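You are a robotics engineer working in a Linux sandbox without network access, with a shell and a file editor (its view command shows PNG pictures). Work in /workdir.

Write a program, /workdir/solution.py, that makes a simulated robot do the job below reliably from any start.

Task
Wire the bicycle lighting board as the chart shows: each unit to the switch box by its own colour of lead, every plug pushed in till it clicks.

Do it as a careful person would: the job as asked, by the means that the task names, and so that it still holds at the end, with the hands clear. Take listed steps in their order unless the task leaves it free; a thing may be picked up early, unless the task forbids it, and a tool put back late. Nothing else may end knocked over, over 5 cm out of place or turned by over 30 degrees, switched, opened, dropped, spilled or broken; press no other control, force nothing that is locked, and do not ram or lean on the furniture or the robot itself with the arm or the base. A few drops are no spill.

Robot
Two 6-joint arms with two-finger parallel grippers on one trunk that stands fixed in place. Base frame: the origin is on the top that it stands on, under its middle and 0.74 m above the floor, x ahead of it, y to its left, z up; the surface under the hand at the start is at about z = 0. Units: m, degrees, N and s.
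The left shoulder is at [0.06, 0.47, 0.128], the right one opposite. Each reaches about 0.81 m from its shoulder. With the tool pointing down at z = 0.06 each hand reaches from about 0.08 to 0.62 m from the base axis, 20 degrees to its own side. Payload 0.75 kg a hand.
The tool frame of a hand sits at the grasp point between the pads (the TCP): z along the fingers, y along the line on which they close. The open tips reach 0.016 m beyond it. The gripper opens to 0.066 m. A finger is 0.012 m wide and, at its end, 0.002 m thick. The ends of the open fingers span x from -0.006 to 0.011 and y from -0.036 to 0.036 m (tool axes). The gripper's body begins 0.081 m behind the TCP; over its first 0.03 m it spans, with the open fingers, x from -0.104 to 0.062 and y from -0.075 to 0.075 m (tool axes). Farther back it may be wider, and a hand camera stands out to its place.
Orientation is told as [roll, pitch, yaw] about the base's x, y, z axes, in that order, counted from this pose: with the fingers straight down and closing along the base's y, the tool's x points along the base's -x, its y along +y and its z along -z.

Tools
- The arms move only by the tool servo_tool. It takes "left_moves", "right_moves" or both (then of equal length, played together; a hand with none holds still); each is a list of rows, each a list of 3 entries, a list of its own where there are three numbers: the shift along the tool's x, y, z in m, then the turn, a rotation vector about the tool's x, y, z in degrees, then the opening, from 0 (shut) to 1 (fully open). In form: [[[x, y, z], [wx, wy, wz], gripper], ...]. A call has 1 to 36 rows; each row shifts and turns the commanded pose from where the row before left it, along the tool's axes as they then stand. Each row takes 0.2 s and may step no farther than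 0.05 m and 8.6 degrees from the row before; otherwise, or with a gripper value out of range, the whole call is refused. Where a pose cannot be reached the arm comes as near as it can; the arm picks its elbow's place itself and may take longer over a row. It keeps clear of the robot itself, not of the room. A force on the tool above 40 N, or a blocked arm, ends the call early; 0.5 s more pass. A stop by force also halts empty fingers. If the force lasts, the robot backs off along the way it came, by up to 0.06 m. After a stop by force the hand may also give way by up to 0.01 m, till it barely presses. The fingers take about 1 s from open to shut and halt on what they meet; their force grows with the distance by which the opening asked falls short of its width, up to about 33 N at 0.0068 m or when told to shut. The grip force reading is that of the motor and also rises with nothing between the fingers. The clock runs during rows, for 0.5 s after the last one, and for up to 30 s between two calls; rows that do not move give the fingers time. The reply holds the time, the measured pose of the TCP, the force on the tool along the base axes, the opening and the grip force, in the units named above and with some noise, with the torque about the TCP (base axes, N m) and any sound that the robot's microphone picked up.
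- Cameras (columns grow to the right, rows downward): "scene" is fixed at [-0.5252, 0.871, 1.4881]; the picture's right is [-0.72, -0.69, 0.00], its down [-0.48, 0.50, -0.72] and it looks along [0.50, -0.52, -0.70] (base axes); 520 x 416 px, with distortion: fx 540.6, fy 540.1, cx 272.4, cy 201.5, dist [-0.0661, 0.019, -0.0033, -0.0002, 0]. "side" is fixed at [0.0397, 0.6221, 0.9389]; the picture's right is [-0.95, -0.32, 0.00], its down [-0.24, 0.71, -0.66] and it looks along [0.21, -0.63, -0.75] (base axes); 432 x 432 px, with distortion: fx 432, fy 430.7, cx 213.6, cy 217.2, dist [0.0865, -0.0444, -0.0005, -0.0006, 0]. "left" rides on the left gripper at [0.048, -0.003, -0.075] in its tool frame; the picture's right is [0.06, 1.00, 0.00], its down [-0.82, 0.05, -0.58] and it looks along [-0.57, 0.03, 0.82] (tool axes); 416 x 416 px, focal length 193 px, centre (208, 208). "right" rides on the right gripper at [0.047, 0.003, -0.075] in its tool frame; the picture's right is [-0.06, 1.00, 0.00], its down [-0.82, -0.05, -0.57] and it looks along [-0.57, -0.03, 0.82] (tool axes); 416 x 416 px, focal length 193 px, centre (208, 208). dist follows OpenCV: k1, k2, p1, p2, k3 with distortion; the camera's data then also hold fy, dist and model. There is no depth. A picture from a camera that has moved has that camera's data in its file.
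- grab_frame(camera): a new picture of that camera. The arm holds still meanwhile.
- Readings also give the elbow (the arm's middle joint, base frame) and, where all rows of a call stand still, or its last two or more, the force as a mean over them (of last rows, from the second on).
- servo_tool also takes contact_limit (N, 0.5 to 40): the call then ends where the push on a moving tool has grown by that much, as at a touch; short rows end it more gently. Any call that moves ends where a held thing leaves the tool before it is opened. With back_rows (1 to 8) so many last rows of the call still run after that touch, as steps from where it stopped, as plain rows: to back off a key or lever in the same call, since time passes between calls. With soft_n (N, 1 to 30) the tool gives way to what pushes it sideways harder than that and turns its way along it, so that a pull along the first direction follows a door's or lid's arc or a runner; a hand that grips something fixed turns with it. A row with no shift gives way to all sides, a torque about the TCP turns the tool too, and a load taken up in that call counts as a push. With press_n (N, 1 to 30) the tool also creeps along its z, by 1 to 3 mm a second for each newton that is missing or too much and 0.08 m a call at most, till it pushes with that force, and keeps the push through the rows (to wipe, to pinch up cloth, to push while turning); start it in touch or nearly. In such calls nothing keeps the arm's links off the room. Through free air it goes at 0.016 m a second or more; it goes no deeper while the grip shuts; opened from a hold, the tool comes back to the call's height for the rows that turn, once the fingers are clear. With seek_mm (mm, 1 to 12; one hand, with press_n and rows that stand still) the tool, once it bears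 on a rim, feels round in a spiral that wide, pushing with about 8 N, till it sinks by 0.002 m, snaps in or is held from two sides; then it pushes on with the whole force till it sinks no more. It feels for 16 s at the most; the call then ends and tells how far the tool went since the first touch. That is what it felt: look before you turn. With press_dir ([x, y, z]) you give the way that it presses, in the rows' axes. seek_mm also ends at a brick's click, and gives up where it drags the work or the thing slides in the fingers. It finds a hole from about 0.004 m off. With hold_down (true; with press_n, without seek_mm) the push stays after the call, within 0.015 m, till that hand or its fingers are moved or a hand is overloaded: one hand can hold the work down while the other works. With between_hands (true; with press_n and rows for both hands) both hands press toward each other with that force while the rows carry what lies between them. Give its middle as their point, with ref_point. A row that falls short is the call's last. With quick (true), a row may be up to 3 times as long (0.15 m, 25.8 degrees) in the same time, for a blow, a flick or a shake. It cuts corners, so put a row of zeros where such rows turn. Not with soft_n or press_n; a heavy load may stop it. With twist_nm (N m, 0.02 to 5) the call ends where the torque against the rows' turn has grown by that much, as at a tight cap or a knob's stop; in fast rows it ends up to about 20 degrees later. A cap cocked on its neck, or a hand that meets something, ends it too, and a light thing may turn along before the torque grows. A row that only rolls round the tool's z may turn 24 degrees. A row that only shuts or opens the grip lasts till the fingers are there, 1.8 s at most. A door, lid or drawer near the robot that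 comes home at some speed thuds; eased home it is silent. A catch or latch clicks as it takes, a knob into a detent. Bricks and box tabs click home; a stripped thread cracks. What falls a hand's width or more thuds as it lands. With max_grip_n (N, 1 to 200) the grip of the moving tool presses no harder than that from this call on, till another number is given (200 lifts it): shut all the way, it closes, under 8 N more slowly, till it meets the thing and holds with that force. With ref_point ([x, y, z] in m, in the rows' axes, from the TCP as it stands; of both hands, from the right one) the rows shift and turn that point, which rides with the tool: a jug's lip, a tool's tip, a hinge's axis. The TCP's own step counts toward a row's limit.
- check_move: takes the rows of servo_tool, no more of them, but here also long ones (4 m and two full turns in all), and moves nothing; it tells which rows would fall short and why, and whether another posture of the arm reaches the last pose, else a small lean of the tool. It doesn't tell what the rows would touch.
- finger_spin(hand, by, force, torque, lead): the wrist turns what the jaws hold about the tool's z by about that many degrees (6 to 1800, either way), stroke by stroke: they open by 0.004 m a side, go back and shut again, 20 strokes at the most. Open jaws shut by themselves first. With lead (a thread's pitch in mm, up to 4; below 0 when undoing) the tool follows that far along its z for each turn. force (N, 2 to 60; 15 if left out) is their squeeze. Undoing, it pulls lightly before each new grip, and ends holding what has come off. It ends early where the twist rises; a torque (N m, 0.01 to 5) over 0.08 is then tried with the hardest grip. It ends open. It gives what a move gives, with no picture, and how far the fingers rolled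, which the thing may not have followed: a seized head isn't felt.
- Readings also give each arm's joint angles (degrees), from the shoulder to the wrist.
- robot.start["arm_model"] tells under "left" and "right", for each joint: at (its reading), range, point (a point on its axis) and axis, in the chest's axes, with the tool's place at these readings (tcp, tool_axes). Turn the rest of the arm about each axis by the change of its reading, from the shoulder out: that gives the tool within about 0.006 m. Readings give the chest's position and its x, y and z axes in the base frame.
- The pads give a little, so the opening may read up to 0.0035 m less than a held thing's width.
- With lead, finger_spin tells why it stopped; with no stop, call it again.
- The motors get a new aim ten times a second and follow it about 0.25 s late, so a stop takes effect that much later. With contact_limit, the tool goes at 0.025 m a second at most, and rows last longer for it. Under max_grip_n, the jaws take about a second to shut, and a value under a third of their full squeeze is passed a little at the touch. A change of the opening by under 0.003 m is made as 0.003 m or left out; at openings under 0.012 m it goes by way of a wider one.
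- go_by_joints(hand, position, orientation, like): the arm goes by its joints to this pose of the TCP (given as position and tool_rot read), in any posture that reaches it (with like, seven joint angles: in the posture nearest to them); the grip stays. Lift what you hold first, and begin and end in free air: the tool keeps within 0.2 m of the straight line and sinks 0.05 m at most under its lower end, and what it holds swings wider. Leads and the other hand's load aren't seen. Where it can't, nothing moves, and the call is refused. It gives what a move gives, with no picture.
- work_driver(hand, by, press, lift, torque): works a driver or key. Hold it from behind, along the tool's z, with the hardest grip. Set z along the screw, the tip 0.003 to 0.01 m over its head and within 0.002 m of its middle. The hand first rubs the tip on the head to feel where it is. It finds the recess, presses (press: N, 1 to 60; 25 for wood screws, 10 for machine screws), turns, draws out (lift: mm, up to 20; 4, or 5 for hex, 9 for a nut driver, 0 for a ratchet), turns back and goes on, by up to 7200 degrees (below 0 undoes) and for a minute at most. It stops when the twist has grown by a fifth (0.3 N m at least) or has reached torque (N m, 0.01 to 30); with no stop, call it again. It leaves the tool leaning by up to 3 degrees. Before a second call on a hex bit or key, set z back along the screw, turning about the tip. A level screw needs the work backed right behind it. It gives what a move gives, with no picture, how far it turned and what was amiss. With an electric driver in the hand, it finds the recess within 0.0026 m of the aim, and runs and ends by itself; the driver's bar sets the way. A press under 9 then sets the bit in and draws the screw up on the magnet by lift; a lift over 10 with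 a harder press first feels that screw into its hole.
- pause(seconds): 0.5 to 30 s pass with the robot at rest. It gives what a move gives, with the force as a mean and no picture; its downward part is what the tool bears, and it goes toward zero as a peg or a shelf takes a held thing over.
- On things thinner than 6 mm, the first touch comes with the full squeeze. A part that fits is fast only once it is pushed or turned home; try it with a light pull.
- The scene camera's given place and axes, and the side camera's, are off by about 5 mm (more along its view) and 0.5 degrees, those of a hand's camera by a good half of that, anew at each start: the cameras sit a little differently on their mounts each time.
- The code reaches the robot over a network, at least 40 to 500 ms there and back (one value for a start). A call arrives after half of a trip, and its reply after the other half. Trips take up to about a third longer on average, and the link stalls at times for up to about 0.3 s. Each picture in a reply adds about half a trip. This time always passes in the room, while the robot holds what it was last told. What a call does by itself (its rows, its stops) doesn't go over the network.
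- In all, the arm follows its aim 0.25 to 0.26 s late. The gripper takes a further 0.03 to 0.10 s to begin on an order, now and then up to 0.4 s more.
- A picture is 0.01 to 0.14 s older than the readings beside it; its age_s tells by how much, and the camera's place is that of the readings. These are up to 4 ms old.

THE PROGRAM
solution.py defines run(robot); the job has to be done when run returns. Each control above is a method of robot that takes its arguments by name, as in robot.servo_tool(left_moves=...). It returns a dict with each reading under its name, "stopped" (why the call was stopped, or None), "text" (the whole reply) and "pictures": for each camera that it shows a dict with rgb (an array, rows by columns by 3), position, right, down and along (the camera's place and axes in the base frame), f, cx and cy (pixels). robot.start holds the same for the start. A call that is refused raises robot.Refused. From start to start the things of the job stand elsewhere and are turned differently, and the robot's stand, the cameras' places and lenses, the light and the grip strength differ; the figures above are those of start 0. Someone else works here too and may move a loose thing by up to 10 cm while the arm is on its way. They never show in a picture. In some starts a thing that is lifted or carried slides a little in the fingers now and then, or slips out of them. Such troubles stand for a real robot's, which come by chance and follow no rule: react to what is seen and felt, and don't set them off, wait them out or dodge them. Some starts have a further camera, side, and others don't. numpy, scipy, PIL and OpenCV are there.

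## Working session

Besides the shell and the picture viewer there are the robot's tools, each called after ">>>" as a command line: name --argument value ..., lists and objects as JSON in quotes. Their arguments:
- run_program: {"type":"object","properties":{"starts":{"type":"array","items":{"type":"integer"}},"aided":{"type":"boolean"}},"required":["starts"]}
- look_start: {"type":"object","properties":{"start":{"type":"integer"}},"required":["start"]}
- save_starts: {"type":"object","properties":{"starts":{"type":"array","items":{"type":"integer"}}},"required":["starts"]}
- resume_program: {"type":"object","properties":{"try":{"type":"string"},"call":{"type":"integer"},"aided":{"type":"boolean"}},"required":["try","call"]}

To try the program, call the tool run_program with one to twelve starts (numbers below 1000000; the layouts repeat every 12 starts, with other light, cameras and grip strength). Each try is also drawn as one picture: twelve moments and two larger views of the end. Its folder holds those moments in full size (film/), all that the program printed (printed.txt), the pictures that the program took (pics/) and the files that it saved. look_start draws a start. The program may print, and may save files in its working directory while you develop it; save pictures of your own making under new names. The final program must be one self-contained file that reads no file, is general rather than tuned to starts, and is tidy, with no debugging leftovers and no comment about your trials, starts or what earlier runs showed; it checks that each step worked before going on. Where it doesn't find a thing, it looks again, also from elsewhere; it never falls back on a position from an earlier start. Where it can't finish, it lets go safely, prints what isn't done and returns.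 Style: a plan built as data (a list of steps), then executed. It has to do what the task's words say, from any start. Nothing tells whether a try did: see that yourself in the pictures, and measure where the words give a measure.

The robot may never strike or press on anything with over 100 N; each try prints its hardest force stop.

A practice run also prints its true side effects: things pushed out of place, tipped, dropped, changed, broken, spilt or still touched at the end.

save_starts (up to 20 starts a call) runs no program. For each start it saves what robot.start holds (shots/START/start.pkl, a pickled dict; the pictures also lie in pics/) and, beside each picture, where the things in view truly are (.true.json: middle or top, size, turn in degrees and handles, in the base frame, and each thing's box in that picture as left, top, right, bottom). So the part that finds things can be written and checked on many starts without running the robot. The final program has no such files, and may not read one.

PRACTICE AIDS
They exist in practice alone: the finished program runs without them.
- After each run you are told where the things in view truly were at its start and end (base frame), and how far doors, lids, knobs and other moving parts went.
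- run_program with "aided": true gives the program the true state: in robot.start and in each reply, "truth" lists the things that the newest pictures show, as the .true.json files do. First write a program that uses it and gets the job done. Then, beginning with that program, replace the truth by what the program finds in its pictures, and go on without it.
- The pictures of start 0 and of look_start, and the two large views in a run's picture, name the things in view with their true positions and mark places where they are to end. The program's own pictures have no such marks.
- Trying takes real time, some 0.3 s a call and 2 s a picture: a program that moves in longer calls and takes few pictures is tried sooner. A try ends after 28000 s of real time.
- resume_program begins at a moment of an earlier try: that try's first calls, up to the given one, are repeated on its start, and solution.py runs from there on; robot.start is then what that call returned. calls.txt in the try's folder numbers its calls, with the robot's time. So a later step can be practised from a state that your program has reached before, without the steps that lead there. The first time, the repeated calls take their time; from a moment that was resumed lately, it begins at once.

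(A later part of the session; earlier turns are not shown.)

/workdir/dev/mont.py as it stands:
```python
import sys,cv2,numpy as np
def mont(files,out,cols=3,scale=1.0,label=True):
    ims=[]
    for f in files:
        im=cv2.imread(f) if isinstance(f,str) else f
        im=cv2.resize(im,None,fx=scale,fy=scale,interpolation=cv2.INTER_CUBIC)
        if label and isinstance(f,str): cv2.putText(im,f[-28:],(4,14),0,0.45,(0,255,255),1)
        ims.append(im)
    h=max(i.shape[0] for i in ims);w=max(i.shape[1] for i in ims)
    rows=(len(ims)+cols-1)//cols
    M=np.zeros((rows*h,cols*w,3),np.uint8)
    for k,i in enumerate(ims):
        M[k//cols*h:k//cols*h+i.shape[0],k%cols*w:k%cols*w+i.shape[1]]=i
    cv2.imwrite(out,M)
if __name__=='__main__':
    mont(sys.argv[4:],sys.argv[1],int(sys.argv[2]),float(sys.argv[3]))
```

View /workdir/dev/a.png

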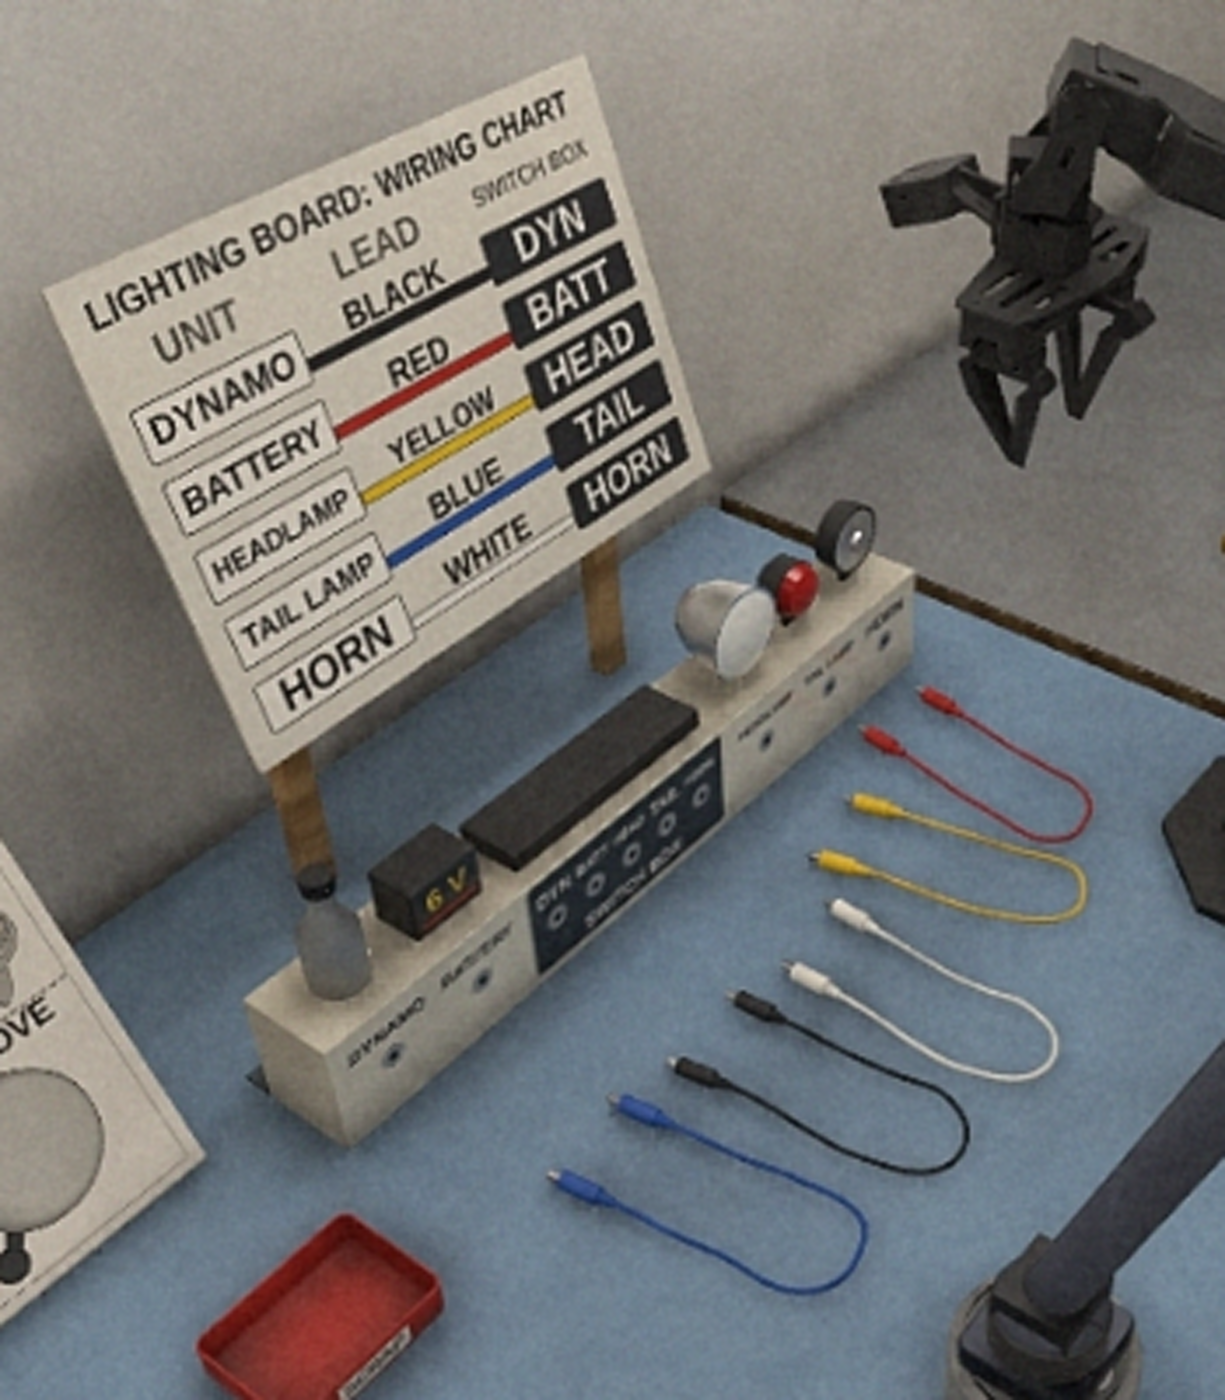

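```bash
cd /workdir; cat > dev/base.py <<'E'
import numpy as np, pickle, time, cv2
from scipy.spatial.transform import Rotation as Rot
R0=np.diag([-1.,1,-1])
def rpy(r): return Rot.from_euler('xyz',r,degrees=True).as_matrix()@R0
def torpy(R): return Rot.from_matrix(R@R0).as_euler('xyz',degrees=True)
LOG=[]
class Bot:
    def __init__(s,robot):
        s.r=robot; s.last=robot.start; s.g={'left':1.,'right':1.}
        LOG.append(('start',robot.start))
    def call(s,name,**k):
        t=time.time()
        r=getattr(s.r,name)(**k)
        LOG.append((name,k,r))
        if 'right_position' in r: s.last=r
        return r
    def pose(s,h): return np.array(s.last[h+'_position']),rpy(s.last[h+'_tool_rot'])
    def rows(s,p0,Ra,p1,Rb,g,step=0.03,ang=6,hold=0):
        rv=Rot.from_matrix(Ra.T@Rb).as_rotvec()
        n=int(max(1,np.ceil(np.linalg.norm(p1-p0)/step),np.ceil(np.degrees(np.linalg.norm(rv))/ang)))
        out=[]
        for i in range(n):
            Ri=Ra@Rot.from_rotvec(rv*i/n).as_matrix()
            out.append([(Ri.T@(p1-p0)/n).tolist(),(np.degrees(rv)/n).tolist(),g])
        return out+[[[0,0,0],[0,0,0],g]]*hold
    def go(s,h,p,o,g=None,step=0.03,hold=2,**k):
        if g is not None: s.g[h]=g
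        p0,Ra=s.pose(h)
        r=s.call('servo_tool',**{h+'_moves':s.rows(p0,Ra,np.array(p,float),rpy(o),s.g[h],step,hold=hold)},**k)
        print('go',h,np.round(p,4),o,'->',r[h+'_position'],r[h+'_tool_rot'],'F',r[h+'_wrist_force'],'w',r[h+'_grip_width'],r['stopped'],list(r.get('pictures',{})),r['time_s'])
        return r
    def grab(s,c): return s.call('grab_frame',camera=c)
    def save(s): pickle.dump(LOG,open('log.pkl','wb'))
E
cat dev/base.py > solution.py; cat >> solution.py <<'E'
def run(robot):
    b=Bot(robot)
    print([a for a in dir(robot) if not a.startswith('_')])
    try:
        r=b.go('right',[0.30,-0.33,0.2],[0,-25,0]); print(r['text']); print(r.keys())
        r=b.grab('right'); print(r['text']); print(r.keys())
        r=b.go('right',[0.30,-0.33,0.2],[0,-25,0])
        r=b.go('right',[0.30,-0.33,0.2],[0,-25,0])
        for y in (-0.36,-0.25,-0.15,-0.05,0.03):
            b.go('right',[0.34,y,0.07],[0,-30,0]); b.grab('right')
        b.go('right',[0.38,-0.15,0.06],[0,-30,0]); b.grab('right')
        b.go('right',[0.38,-0.15,0.06],[0,-30,0],g=0.18); b.grab('right'); b.grab('scene'); b.grab('side')
        b.go('right',[0.25,-0.15,0.10],[0,-40,0],g=1); b.grab('right')
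        b.go('right',[0.25,-0.15,0.25],[0,-10,0],g=1); b.grab('right')
        b.go('right',[0.33,-0.15,0.25],[0,10,0],g=1); b.grab('right')
        p0,Ra=b.pose('right')
        for p,o in (([0.43,0.1,0.04],[0,-30,0]),([0.43,0.15,0.01],[0,-30,0]),([0.25,0.1,0.01],[0,-30,0]),([0.25,-0.48,0.01],[0,-30,0])):
            rv=np.degrees(Rot.from_matrix(Ra.T@rpy(o)).as_rotvec())
            r=b.call('check_move',right_moves=[[(Ra.T@(np.array(p)-p0)).tolist(),rv.tolist(),1]]); print(p,r['text'],r.keys())
    finally:
        b.save()
E
```

```text
(no output)
```

>>> run_program --starts '[1]' --aided true

```text
start 1: the program ran to its end; ended at 27 s after 30 calls; force stops 0; side effects: none; picture: runs/002_start1/film.png
truly, at the start (base frame, m): blue lead middle [0.189, -0.001, 0.003]; blue plug middle [0.282, 0.046, 0.006], turned 99.0 degrees; blue plug middle [0.291, -0.018, 0.006], turned 99.0 degrees; black lead middle [0.186, -0.102, 0.003]; black plug middle [0.282, -0.061, 0.006], turned 99.0 degrees; black plug middle [0.287, -0.124, 0.006], turned 94.0 degrees; white lead middle [0.18, -0.195, 0.003]; white plug middle [0.273, -0.164, 0.006], turned 90.0 degrees; white plug middle [0.285, -0.226, 0.006], turned 87.0 degrees; yellow lead middle [0.233, -0.316, 0.003]; yellow plug middle [0.322, -0.261, 0.006], turned 104.0 degrees; yellow plug middle [0.337, -0.323, 0.006], turned 104.0 degrees; red lead middle [0.271, -0.404, 0.003]; red plug middle [0.374, -0.386, 0.006], turned 82.0 degrees; red plug middle [0.365, -0.449, 0.006], turned 82.0 degrees; thumb lever middle [0.246, 0.386, 0.056], turned to -0.0 degrees (shut 0.0, open 24.0)
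truly, at the end (base frame, m): blue lead middle [0.189, -0.001, 0.003]; blue plug middle [0.282, 0.046, 0.006], turned 99.0 degrees; blue plug middle [0.291, -0.018, 0.006], turned 99.0 degrees; black lead middle [0.186, -0.102, 0.003]; black plug middle [0.282, -0.061, 0.006], turned 99.0 degrees; black plug middle [0.287, -0.124, 0.006], turned 94.0 degrees; white lead middle [0.18, -0.195, 0.003]; white plug middle [0.273, -0.164, 0.006], turned 90.0 degrees; white plug middle [0.285, -0.226, 0.006], turned 87.0 degrees; yellow lead middle [0.233, -0.316, 0.003]; yellow plug middle [0.322, -0.261, 0.006], turned 104.0 degrees; yellow plug middle [0.337, -0.323, 0.006], turned 104.0 degrees; red lead middle [0.271, -0.404, 0.003]; red plug middle [0.374, -0.386, 0.006], turned 82.0 degrees; red plug middle [0.365, -0.449, 0.006], turned 82.0 degrees; thumb lever middle [0.246, 0.386, 0.056], turned to -0.0 degrees (shut 0.0, open 24.0)
truly, parts that move: thumb lever turns from 0 (shut) to 24 (open) degrees: -0 at the start, -0 to -0 on the way, -0 at the end
[2.6, 1.4, 2.9] w 0.066 None [] 3.7
go right [ 0.3  -0.33  0.2 ] [0, -25, 0] -> [0.2999, -0.3299, 0.1982] [-0.1, -25.0, 0.0] F [4.0, 3.7, 2.8] w 0.066 None [] 4.9
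go right [ 0.34 -0.36  0.07] [0, -30, 0] -> [0.3393, -0.3586, 0.0722] [0.5, -30.3, 0.1] F [-0.1, 0.9, 4.3] w 0.066 None [] 7.0
go right [ 0.34 -0.25  0.07] [0, -30, 0] -> [0.3386, -0.2544, 0.0661] [-0.8, -29.8, 0.6] F [-3.4, -4.9, -0.4] w 0.066 None [] 9.1
go right [ 0.34 -0.15  0.07] [0, -30, 0] -> [0.3416, -0.1505, 0.0693] [-0.6, -29.9, 0.2] F [-2.7, -6.1, 0.6] w 0.066 None [] 11.1
go right [ 0.34 -0.05  0.07] [0, -30, 0] -> [0.339, -0.0496, 0.0717] [0.0, -30.3, -0.2] F [-3.5, -8.6, -0.2] w 0.066 None [] 13.2
go right [0.34 0.03 0.07] [0, -30, 0] -> [0.3412, 0.0299, 0.0703] [0.5, -30.0, -0.4] F [-3.9, -11.4, -1.0] w 0.066 None [] 15.0
go right [ 0.38 -0.15  0.06] [0, -30, 0] -> [0.3804, -0.1473, 0.0538] [-0.5, -29.4, 0.0] F [3.7, 7.8, -1.1] w 0.066 None [] 17.6
go right [ 0.38 -0.15  0.06] [0, -30, 0] -> [0.379, -0.1495, 0.0601] [-0.1, -29.8, 0.7] F [5.1, 7.4, -3.0] w 0.0122 None [] 19.0
go right [ 0.25 -0.15  0.1 ] [0, -40, 0] -> [0.2543, -0.1501, 0.1021] [0.3, -40.7, -0.4] F [1.9, 6.4, -2.0] w 0.0657 None [] 21.7
go right [ 0.25 -0.15  0.25] [0, -10, 0] -> [0.2454, -0.1535, 0.2525] [0.1, -10.0, 0.3] F [-1.4, -5.9, -4.0] w 0.0657 None [] 24.2
go right [ 0.33 -0.15  0.25] [0, 10, 0] -> [0.3309, -0.1498, 0.2495] [0.2, 10.0, -0.3] F [-8.3, -7.2, -5.8] w 0.0657 None [] 26.2
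[0.43, 0.1, 0.04] right hand would fall short: row 1 (row 1: the arm is stretched; short by 0.065 m and 8.0 degrees; no clear posture reaches the last pose from here; it does with the tool turned by [26.0, 0.0, 15.0] degrees about the base axes) dict_keys(['stopped', 'text', 'right hand would fall short', 'truth', 'pictures'])
[0.43, 0.15, 0.01] right hand would fall short: row 1 (row 1: the arm is stretched; short by 0.141 m and 14.0 degrees; no clear posture reaches the last pose from here) dict_keys(['stopped', 'text', 'right hand would fall short', 'truth', 'pictures'])
[0.25, 0.1, 0.01] every row is in reach dict_keys(['stopped', 'text', 'every row is in reach', 'truth', 'pictures'])
[0.25, -0.48, 0.01] right hand would fall short: row 1 (row 1: the arm would meet the robot's body; short by 0.043 m and 4.0 degrees; no clear posture reaches the last pose from here; it does with the tool turned by [0.0, 15.0, 0.0] degrees about the base axes) dict_keys(['stopped', 'text', 'right hand would fall short', 'truth', 'pictures'])
```

```bash
cd /workdir; ls runs/002_start1 runs/002_start1/pics; head -c 3500 runs/002_start1/printed.txt; cat runs/002_start1/calls.txt | head; python3 dev/mont.py dev/a.png 4 1 runs/002_start1/pics/*_right.png
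```

```text
runs/002_start1:
calls.txt
film
film.png
log.pkl
pics
printed.txt
solution.py

runs/002_start1/pics:
000_left.json
000_left.png
000_right.json
000_right.png
000_scene.json
000_scene.png
000_side.json
000_side.png
002_right.json
002_right.png
007_right.json
007_right.png
009_right.json
009_right.png
011_right.json
011_right.png
014_right.json
014_right.png
016_right.json
016_right.png
018_right.json
018_right.png
021_right.json
021_right.png
022_scene.json
022_scene.png
023_side.json
023_side.png
025_right.json
025_right.png
027_right.json
027_right.png
030_right.json
030_right.png
['Refused', 'start']
go right [ 0.3  -0.33  0.2 ] [0, -25, 0] -> [0.3006, -0.3289, 0.2018] [0.2, -24.8, -0.2] F [2.5, 2.8, 3.6] w 0.066 None [] 2.2
time_s: 2.2
left_position: [0.301, 0.47, 0.3306]
left_tool_rot: [0.0, 0.6, 0.0]
left_wrist_force: [0.6, -0.4, 0.0]
left_mean force: [-0.03, -0.15, 0.38]
left_ft_torque: [0.05, 0.03, 0.06]
left_grip_width: 0.066
left_grasp_force: 0.0
left_joint angles: [0.0, -18.7, 0.0, 89.4, 0.0, 110.0, -0.1]
left_elbow: [0.0199, 0.4702, 0.4309]
right_position: [0.3006, -0.3289, 0.2018]
right_tool_rot: [0.2, -24.8, -0.2]
right_wrist_force: [2.5, 2.8, 3.6]
right_mean force: [0.85, 0.77, 2.55]
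right_ft_torque: [-0.09, 0.16, -0.07]
right_grip_width: 0.066
right_grasp_force: 0.0
right_joint angles: [41.9, -27.8, 0.0, 125.1, -17.9, 64.8, 47.1]
right_elbow: [-0.0049, -0.5279, 0.4209]
right joints allow a turn about the tool's z of: [120.0, -220.0]
chest position: [0.0001, -0.0002, 0.1281]
chest axes: [[1.0, 0.0, 0.0], [0.0, 1.0, 0.0], [0.0, 0.0, 1.0]]
dict_keys(['stopped', 'text', 'time_s', 'left_position', 'left_tool_rot', 'left_wrist_force', 'left_mean force', 'left_ft_torque', 'left_grip_width', 'left_grasp_force', 'left_joint angles', 'left_elbow', 'right_position', 'right_tool_rot', 'right_wrist_force', 'right_mean force', 'right_ft_torque', 'right_grip_width', 'right_grasp_force', 'right_joint angles', 'right_elbow', "right joints allow a turn about the tool's z of", 'chest position', 'chest axes', 'truth', 'pictures'])
taken
dict_keys(['stopped', 'text', 'taken', 'truth', 'pictures'])
go right [ 0.3  -0.33  0.2 ] [0, -25, 0] -> [0.3007, -0.3303, 0.2003] [-0.1, -25.0, -0.1] F [2.6, 1.4, 2.9] w 0.066 None [] 3.7
go right [ 0.3  -0.33  0.2 ] [0, -25, 0] -> [0.2999, -0.3299, 0.1982] [-0.1, -25.0, 0.0] F [4.0, 3.7, 2.8] w 0.066 None [] 4.9
go right [ 0.34 -0.36  0.07] [0, -30, 0] -> [0.3393, -0.3586, 0.0722] [0.5, -30.3, 0.1] F [-0.1, 0.9, 4.3] w 0.066 None [] 7.0
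go right [ 0.34 -0.25  0.07] [0, -30, 0] -> [0.3386, -0.2544, 0.0661] [-0.8, -29.8, 0.6] F [-3.4, -4.9, -0.4] w 0.066 None [] 9.1
go right [ 0.34 -0.15  0.07] [0, -30, 0] -> [0.3416, -0.1505, 0.0693] [-0.6, -29.9, 0.2] F [-2.7, -6.1, 0.6] w 0.066 None [] 11.1
go right [ 0.34 -0.05  0.07] [0, -30, 0] -> [0.339, -0.0496, 0.0717] [0.0, -30.3, -0.2] F [-3.5, -8.6, -0.2] w 0.066 None [] 13.2
go right [0.34 0.03 0.07] [0, -30, 0] -> [0.3412, 0.0299, 0.0703] [0.5, -30.0, -0.4] F [-3.9, -11.4, -1.0] w 0.066 None [] 15.0
go right [ 0.38 -0.15  0.06] [0, -30, 0] -> [0.3804, -0.1473, 0.0538] [-0.5, -29.4, 0.0] F [3.7, 7.8, -1.1] w 0.066 None [] 17.6
go right [ 0.38 -0.15  0.06] [0, -30, 0] -> [0.379, -0.1495, 0.0601] [-0.1, -29.8, 0.7] F [5.1, 7.4, -3.0] w 0.0122 None [] 19.0
go right [ 0.25 -0.15  0.1 ] [0, -40, 0] -> [0.2543, -0.1501, 0.1021] [0.3, -40.7, -0.4] F [1.9, 6.4, -2.0] w 0.0657 None [] 21.7
go right [ 0.25 -0.15  0.25] [0, -10, 0] -> [0.2454, -0.1535, 0.2525] [0.1, -10.0, 0.3] F [-1.4, -5.9, -4.0] w 0.0657 None [] 24.2
go right [ 0.33 -0.15  0.25] [0, 10, 0] -> [0.3309, -0.1498, 0.2495] [0.2, 10.0, -0.3] F [-8.3, -7.2, -5.8] w 0.0657 None [] 26.2
[0.43, 0.1, 0.04] right hand would fall short: row 1 (row 1: the arm is stretched; short by 0.065 m and 8.0 degrees; no clear posture reaches the last pose from here; it does with the tool turned by [26.0, 0.0, 15.0] degrees about the base axes) dict_keys(['stopped', 'text', 'right hand would fall short', 'truth', 'pictures'])
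[0.43, 0.15, 0.01] right hand would fall short: row 1 (row 1: the arm is stretched1 2.2 s servo_tool
2 2.3 s grab_frame
3 3.7 s servo_tool
4 4.9 s servo_tool
5 7.0 s servo_tool
6 7.2 s grab_frame
7 9.1 s servo_tool
8 9.2 s grab_frame
9 11.1 s servo_tool
10 11.2 s grab_frame
```

View /workdir/dev/a.png

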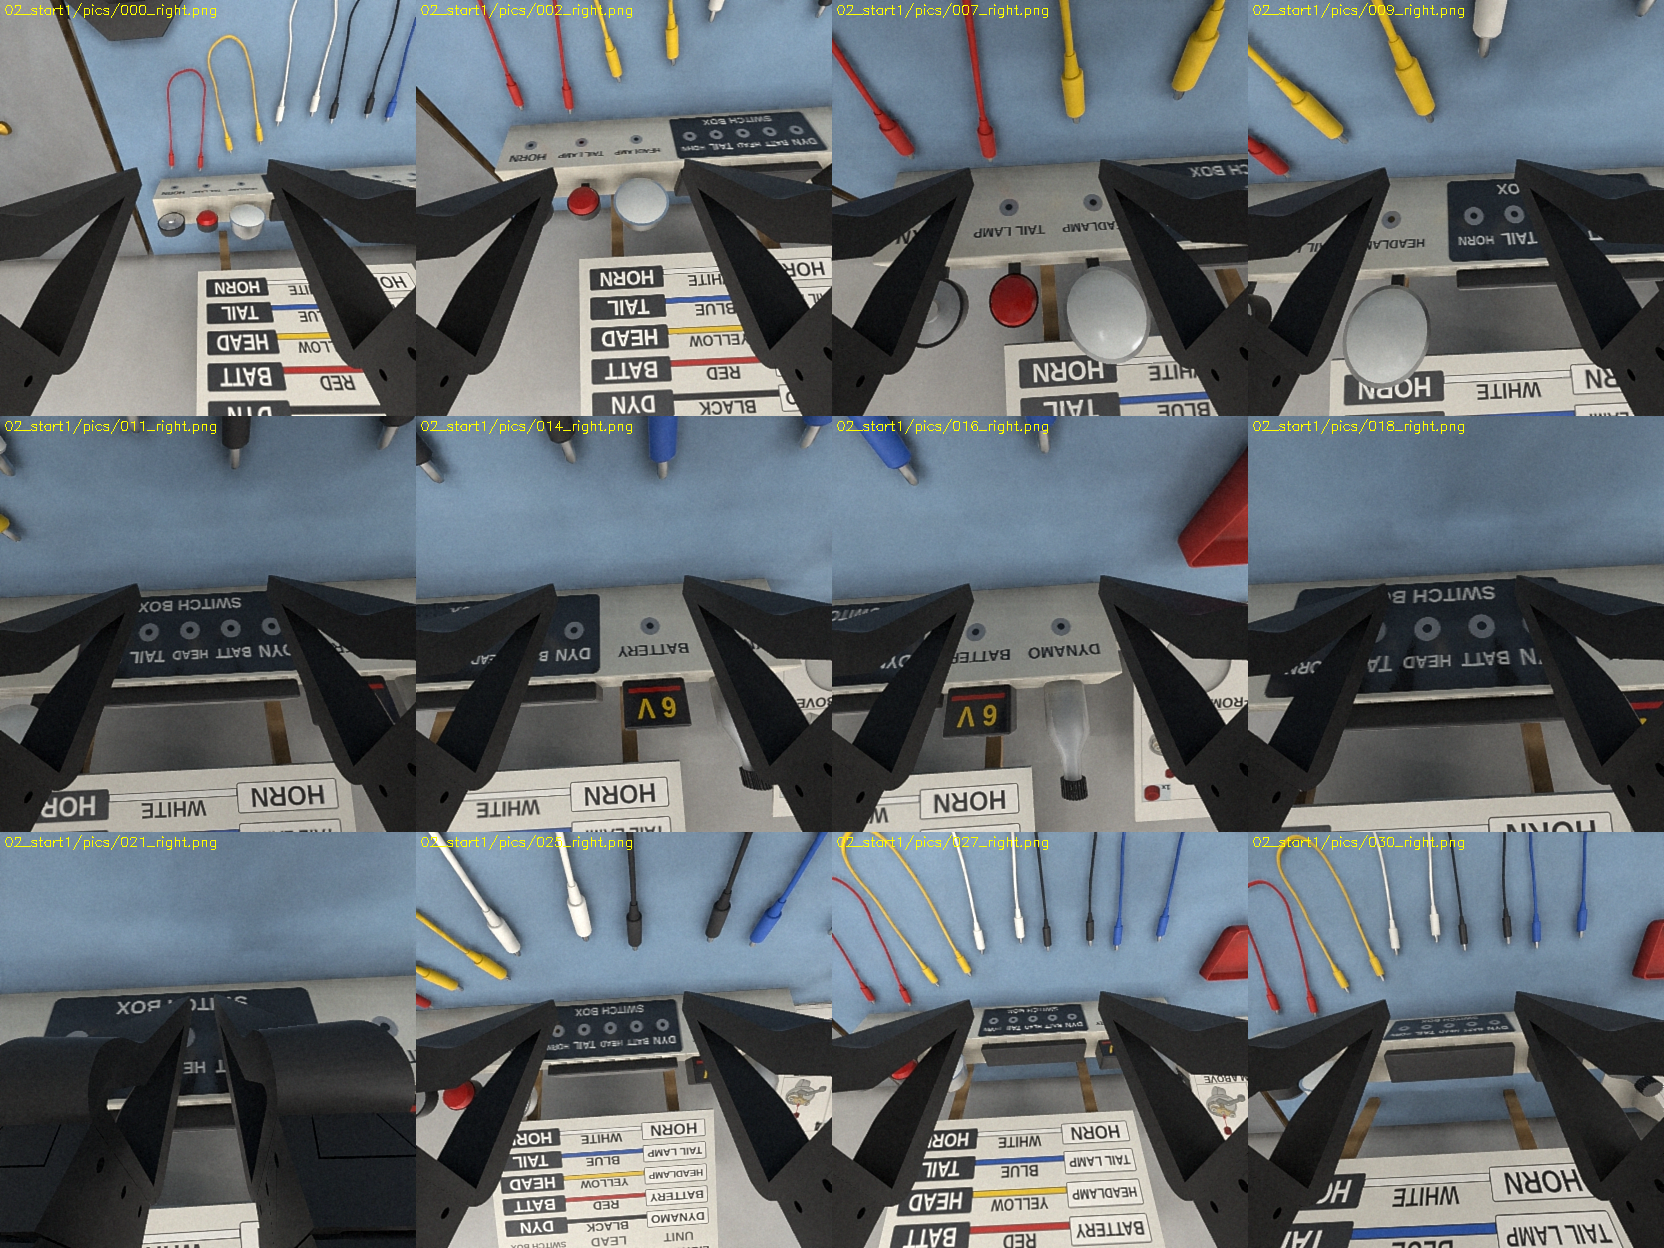

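```bash
cd /workdir; python3 - <<'E'
import cv2,numpy as np
from dev.mont import mont
P='runs/002_start1/pics/'
ims=[cv2.imread(P+f) for f in ('007_right.png','009_right.png','021_right.png','002_right.png')]
mont([i[::-1,::-1] for i in ims],'dev/a.png',2,2)
E
```

```text
(no output)
```

View /workdir/dev/a.png

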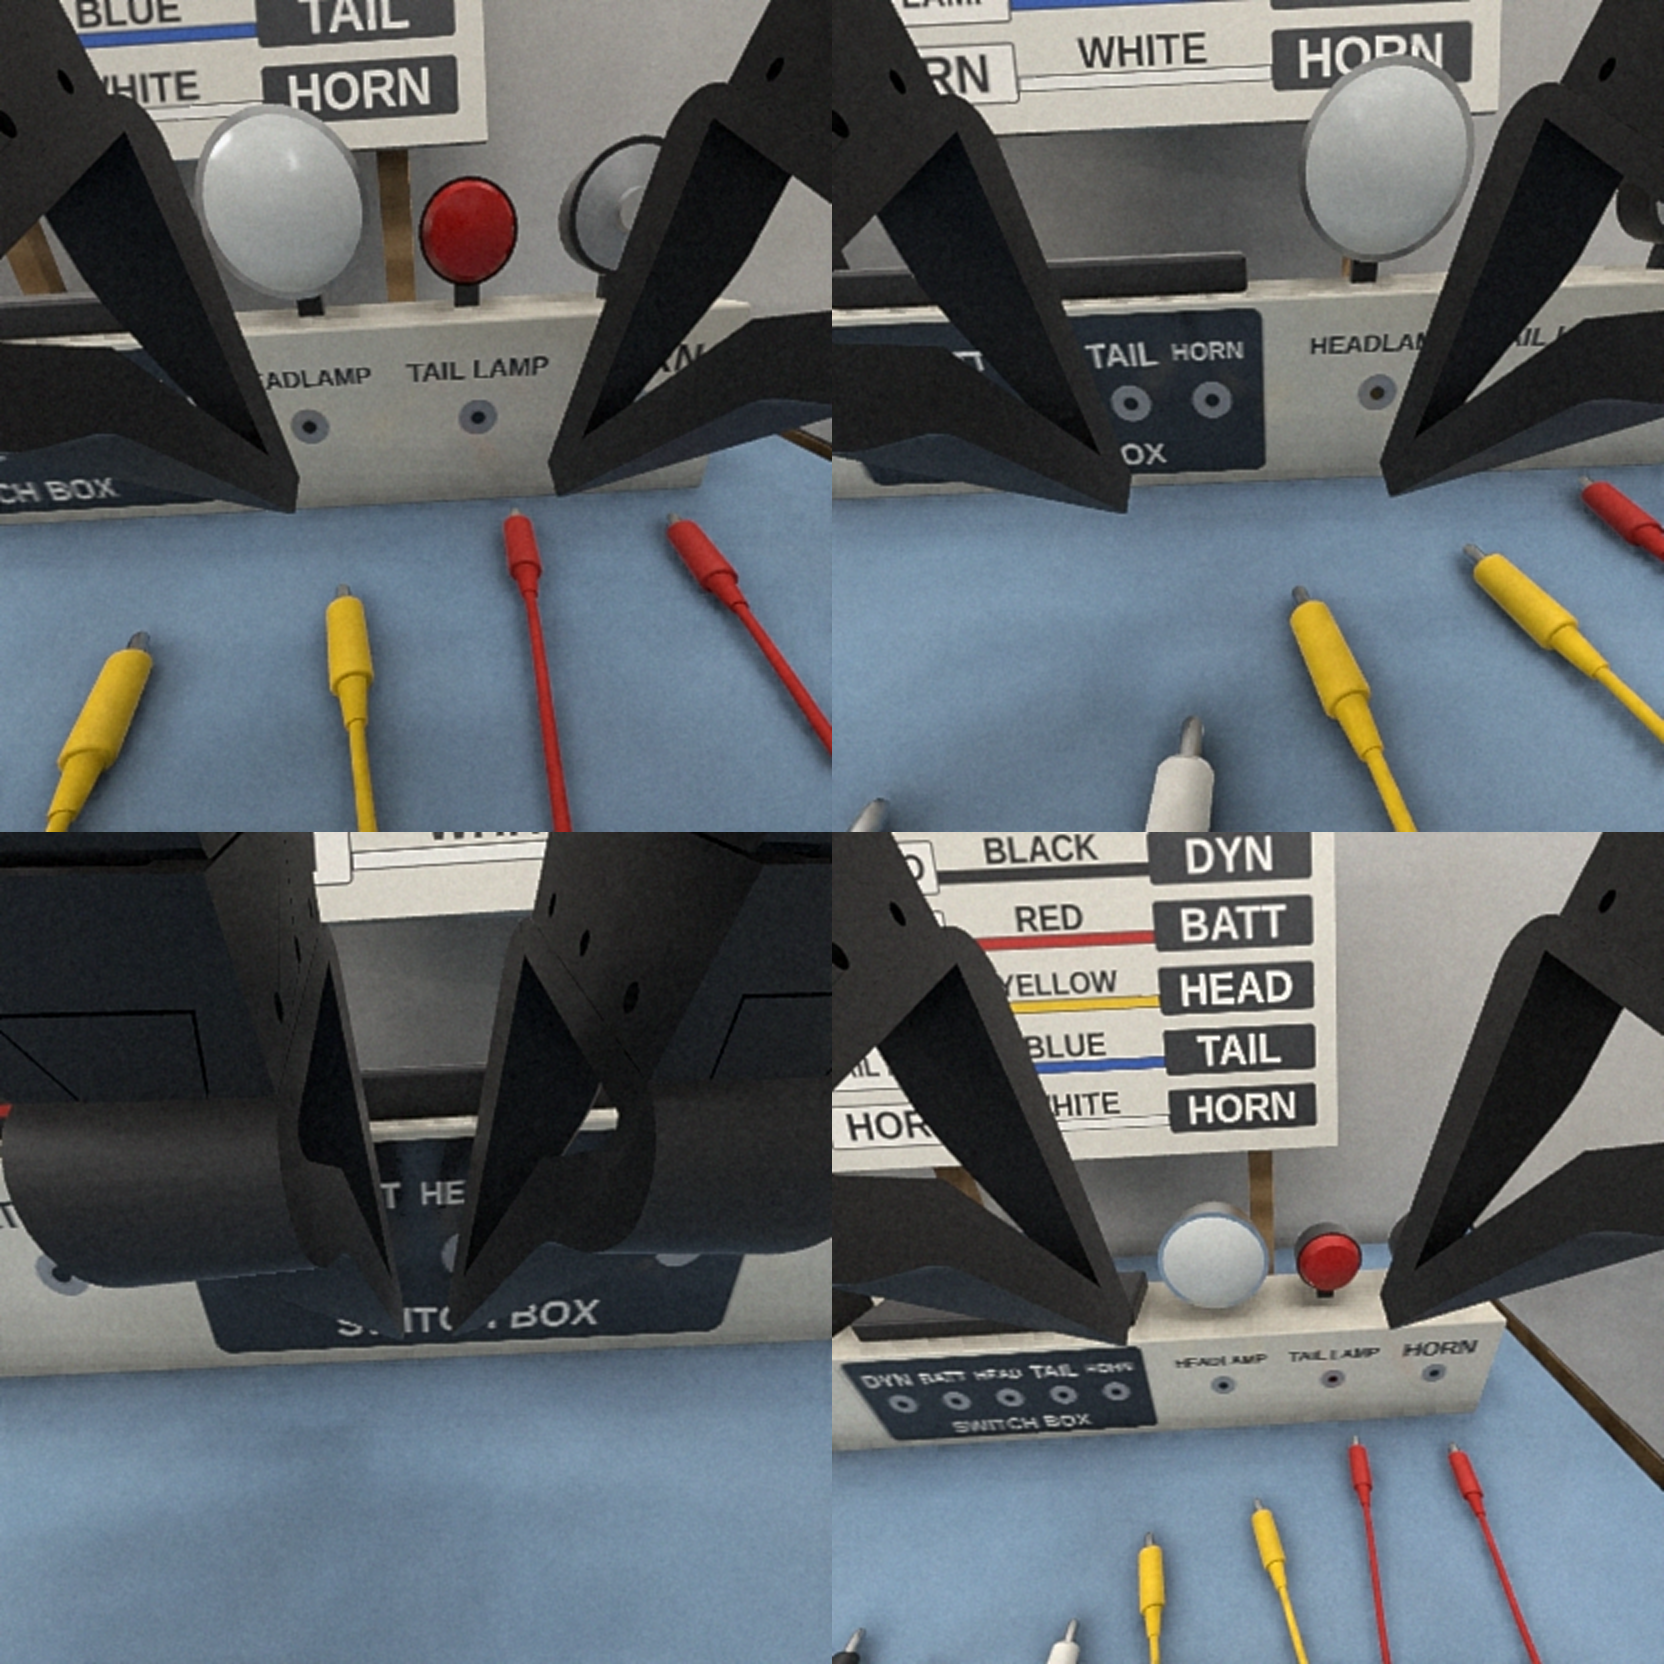

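>>> look_start --start 7

```text
time_s: 0.0
left_position: [0.3004, 0.4702, 0.3251]
left_tool_rot: [0.1, 0.6, 0.1]
left_wrist_force: [0.9, 0.9, -0.2]
left_ft_torque: [0.02, -0.02, -0.02]
left_grip_width: 0.066
left_grasp_force: 0.1
left_joint angles: [0.1, -19.1, 0.0, 90.9, -0.1, 108.9, 0.0]
left_elbow: [0.0181, 0.47, 0.431]
right_position: [0.2545, -0.3327, 0.3697]
right_tool_rot: [-0.4, 0.3, 0.1]
right_wrist_force: [0.0, -0.3, -0.2]
right_ft_torque: [-0.02, 0.02, -0.01]
right_grip_width: 0.066
right_grasp_force: 0.1
right_joint angles: [35.3, -16.4, 0.0, 79.2, -0.1, 117.6, 35.2]
right_elbow: [0.038, -0.486, 0.4332]
chest position: [-0.0001, -0.0001, 0.128]
chest axes: [[1.0, 0.0004, 0.0], [-0.0004, 1.0, 0.0], [0.0, 0.0, 1.0]]
pictures: runs/003_start7/pics/000_scene.png, runs/003_start7/pics/000_right.png, runs/003_start7/pics/000_left.png, runs/003_start7/pics/000_side.png
```

```bash
cd /workdir; cat dev/base.py > solution.py; cat >> solution.py <<'E'
def run(robot):
    b=Bot(robot)
    rng=np.random.default_rng(0)
    try:
        for y in (-0.42,-0.3,-0.18,-0.06,0.02):
            for x,z,pit in ((0.32,0.20,-20),(0.34,0.11,-25),(0.26,0.13,-35),(0.36,0.07,-20)):
                yaw=rng.uniform(-20,20); roll=rng.uniform(-8,8)
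                if y>-0.1: yaw=abs(yaw)
                b.go('right',[x,y,z],[roll,pit,yaw]); b.grab('right')
        for y in (-0.06,-0.18,-0.3,-0.42):
            for x,z,pit in ((0.36,0.05,-25),(0.30,0.1,-25)):
                b.go('right',[x,y,z],[0,pit,0]); b.grab('right')
        b.go('right',[0.3,-0.2,0.1],[0,-25,0])
        for k in range(6):
            r=b.call('servo_tool',right_moves=[[[0,0,0],[0,0,0],1]]*2); print('zero',r['right_position'],r['right_tool_rot'])
        for ax in range(3):
          for sg in (1,-1):
            for k in range(6):
                d=np.zeros(3); d[ax]=0.001*sg
                r=b.call('servo_tool',right_moves=[[(rpy([0,-25,0]).T@d).tolist(),[0,0,0],1]]); print('step',d,r['right_position'],r['right_tool_rot'],r['right_wrist_force'])
            b.grab('right')
        b.go('right',[0.3,-0.4,0.25],[0,-10,0])
        for y in (0.3,0.15,0.03,-0.05):
            for x,z,pit in ((0.32,0.20,-20),(0.34,0.13,-25)):
                b.go('left',[x,y,z],[0,pit,-15]); b.grab('left')
    finally:
        b.save()
E
```

```text
(no output)
```

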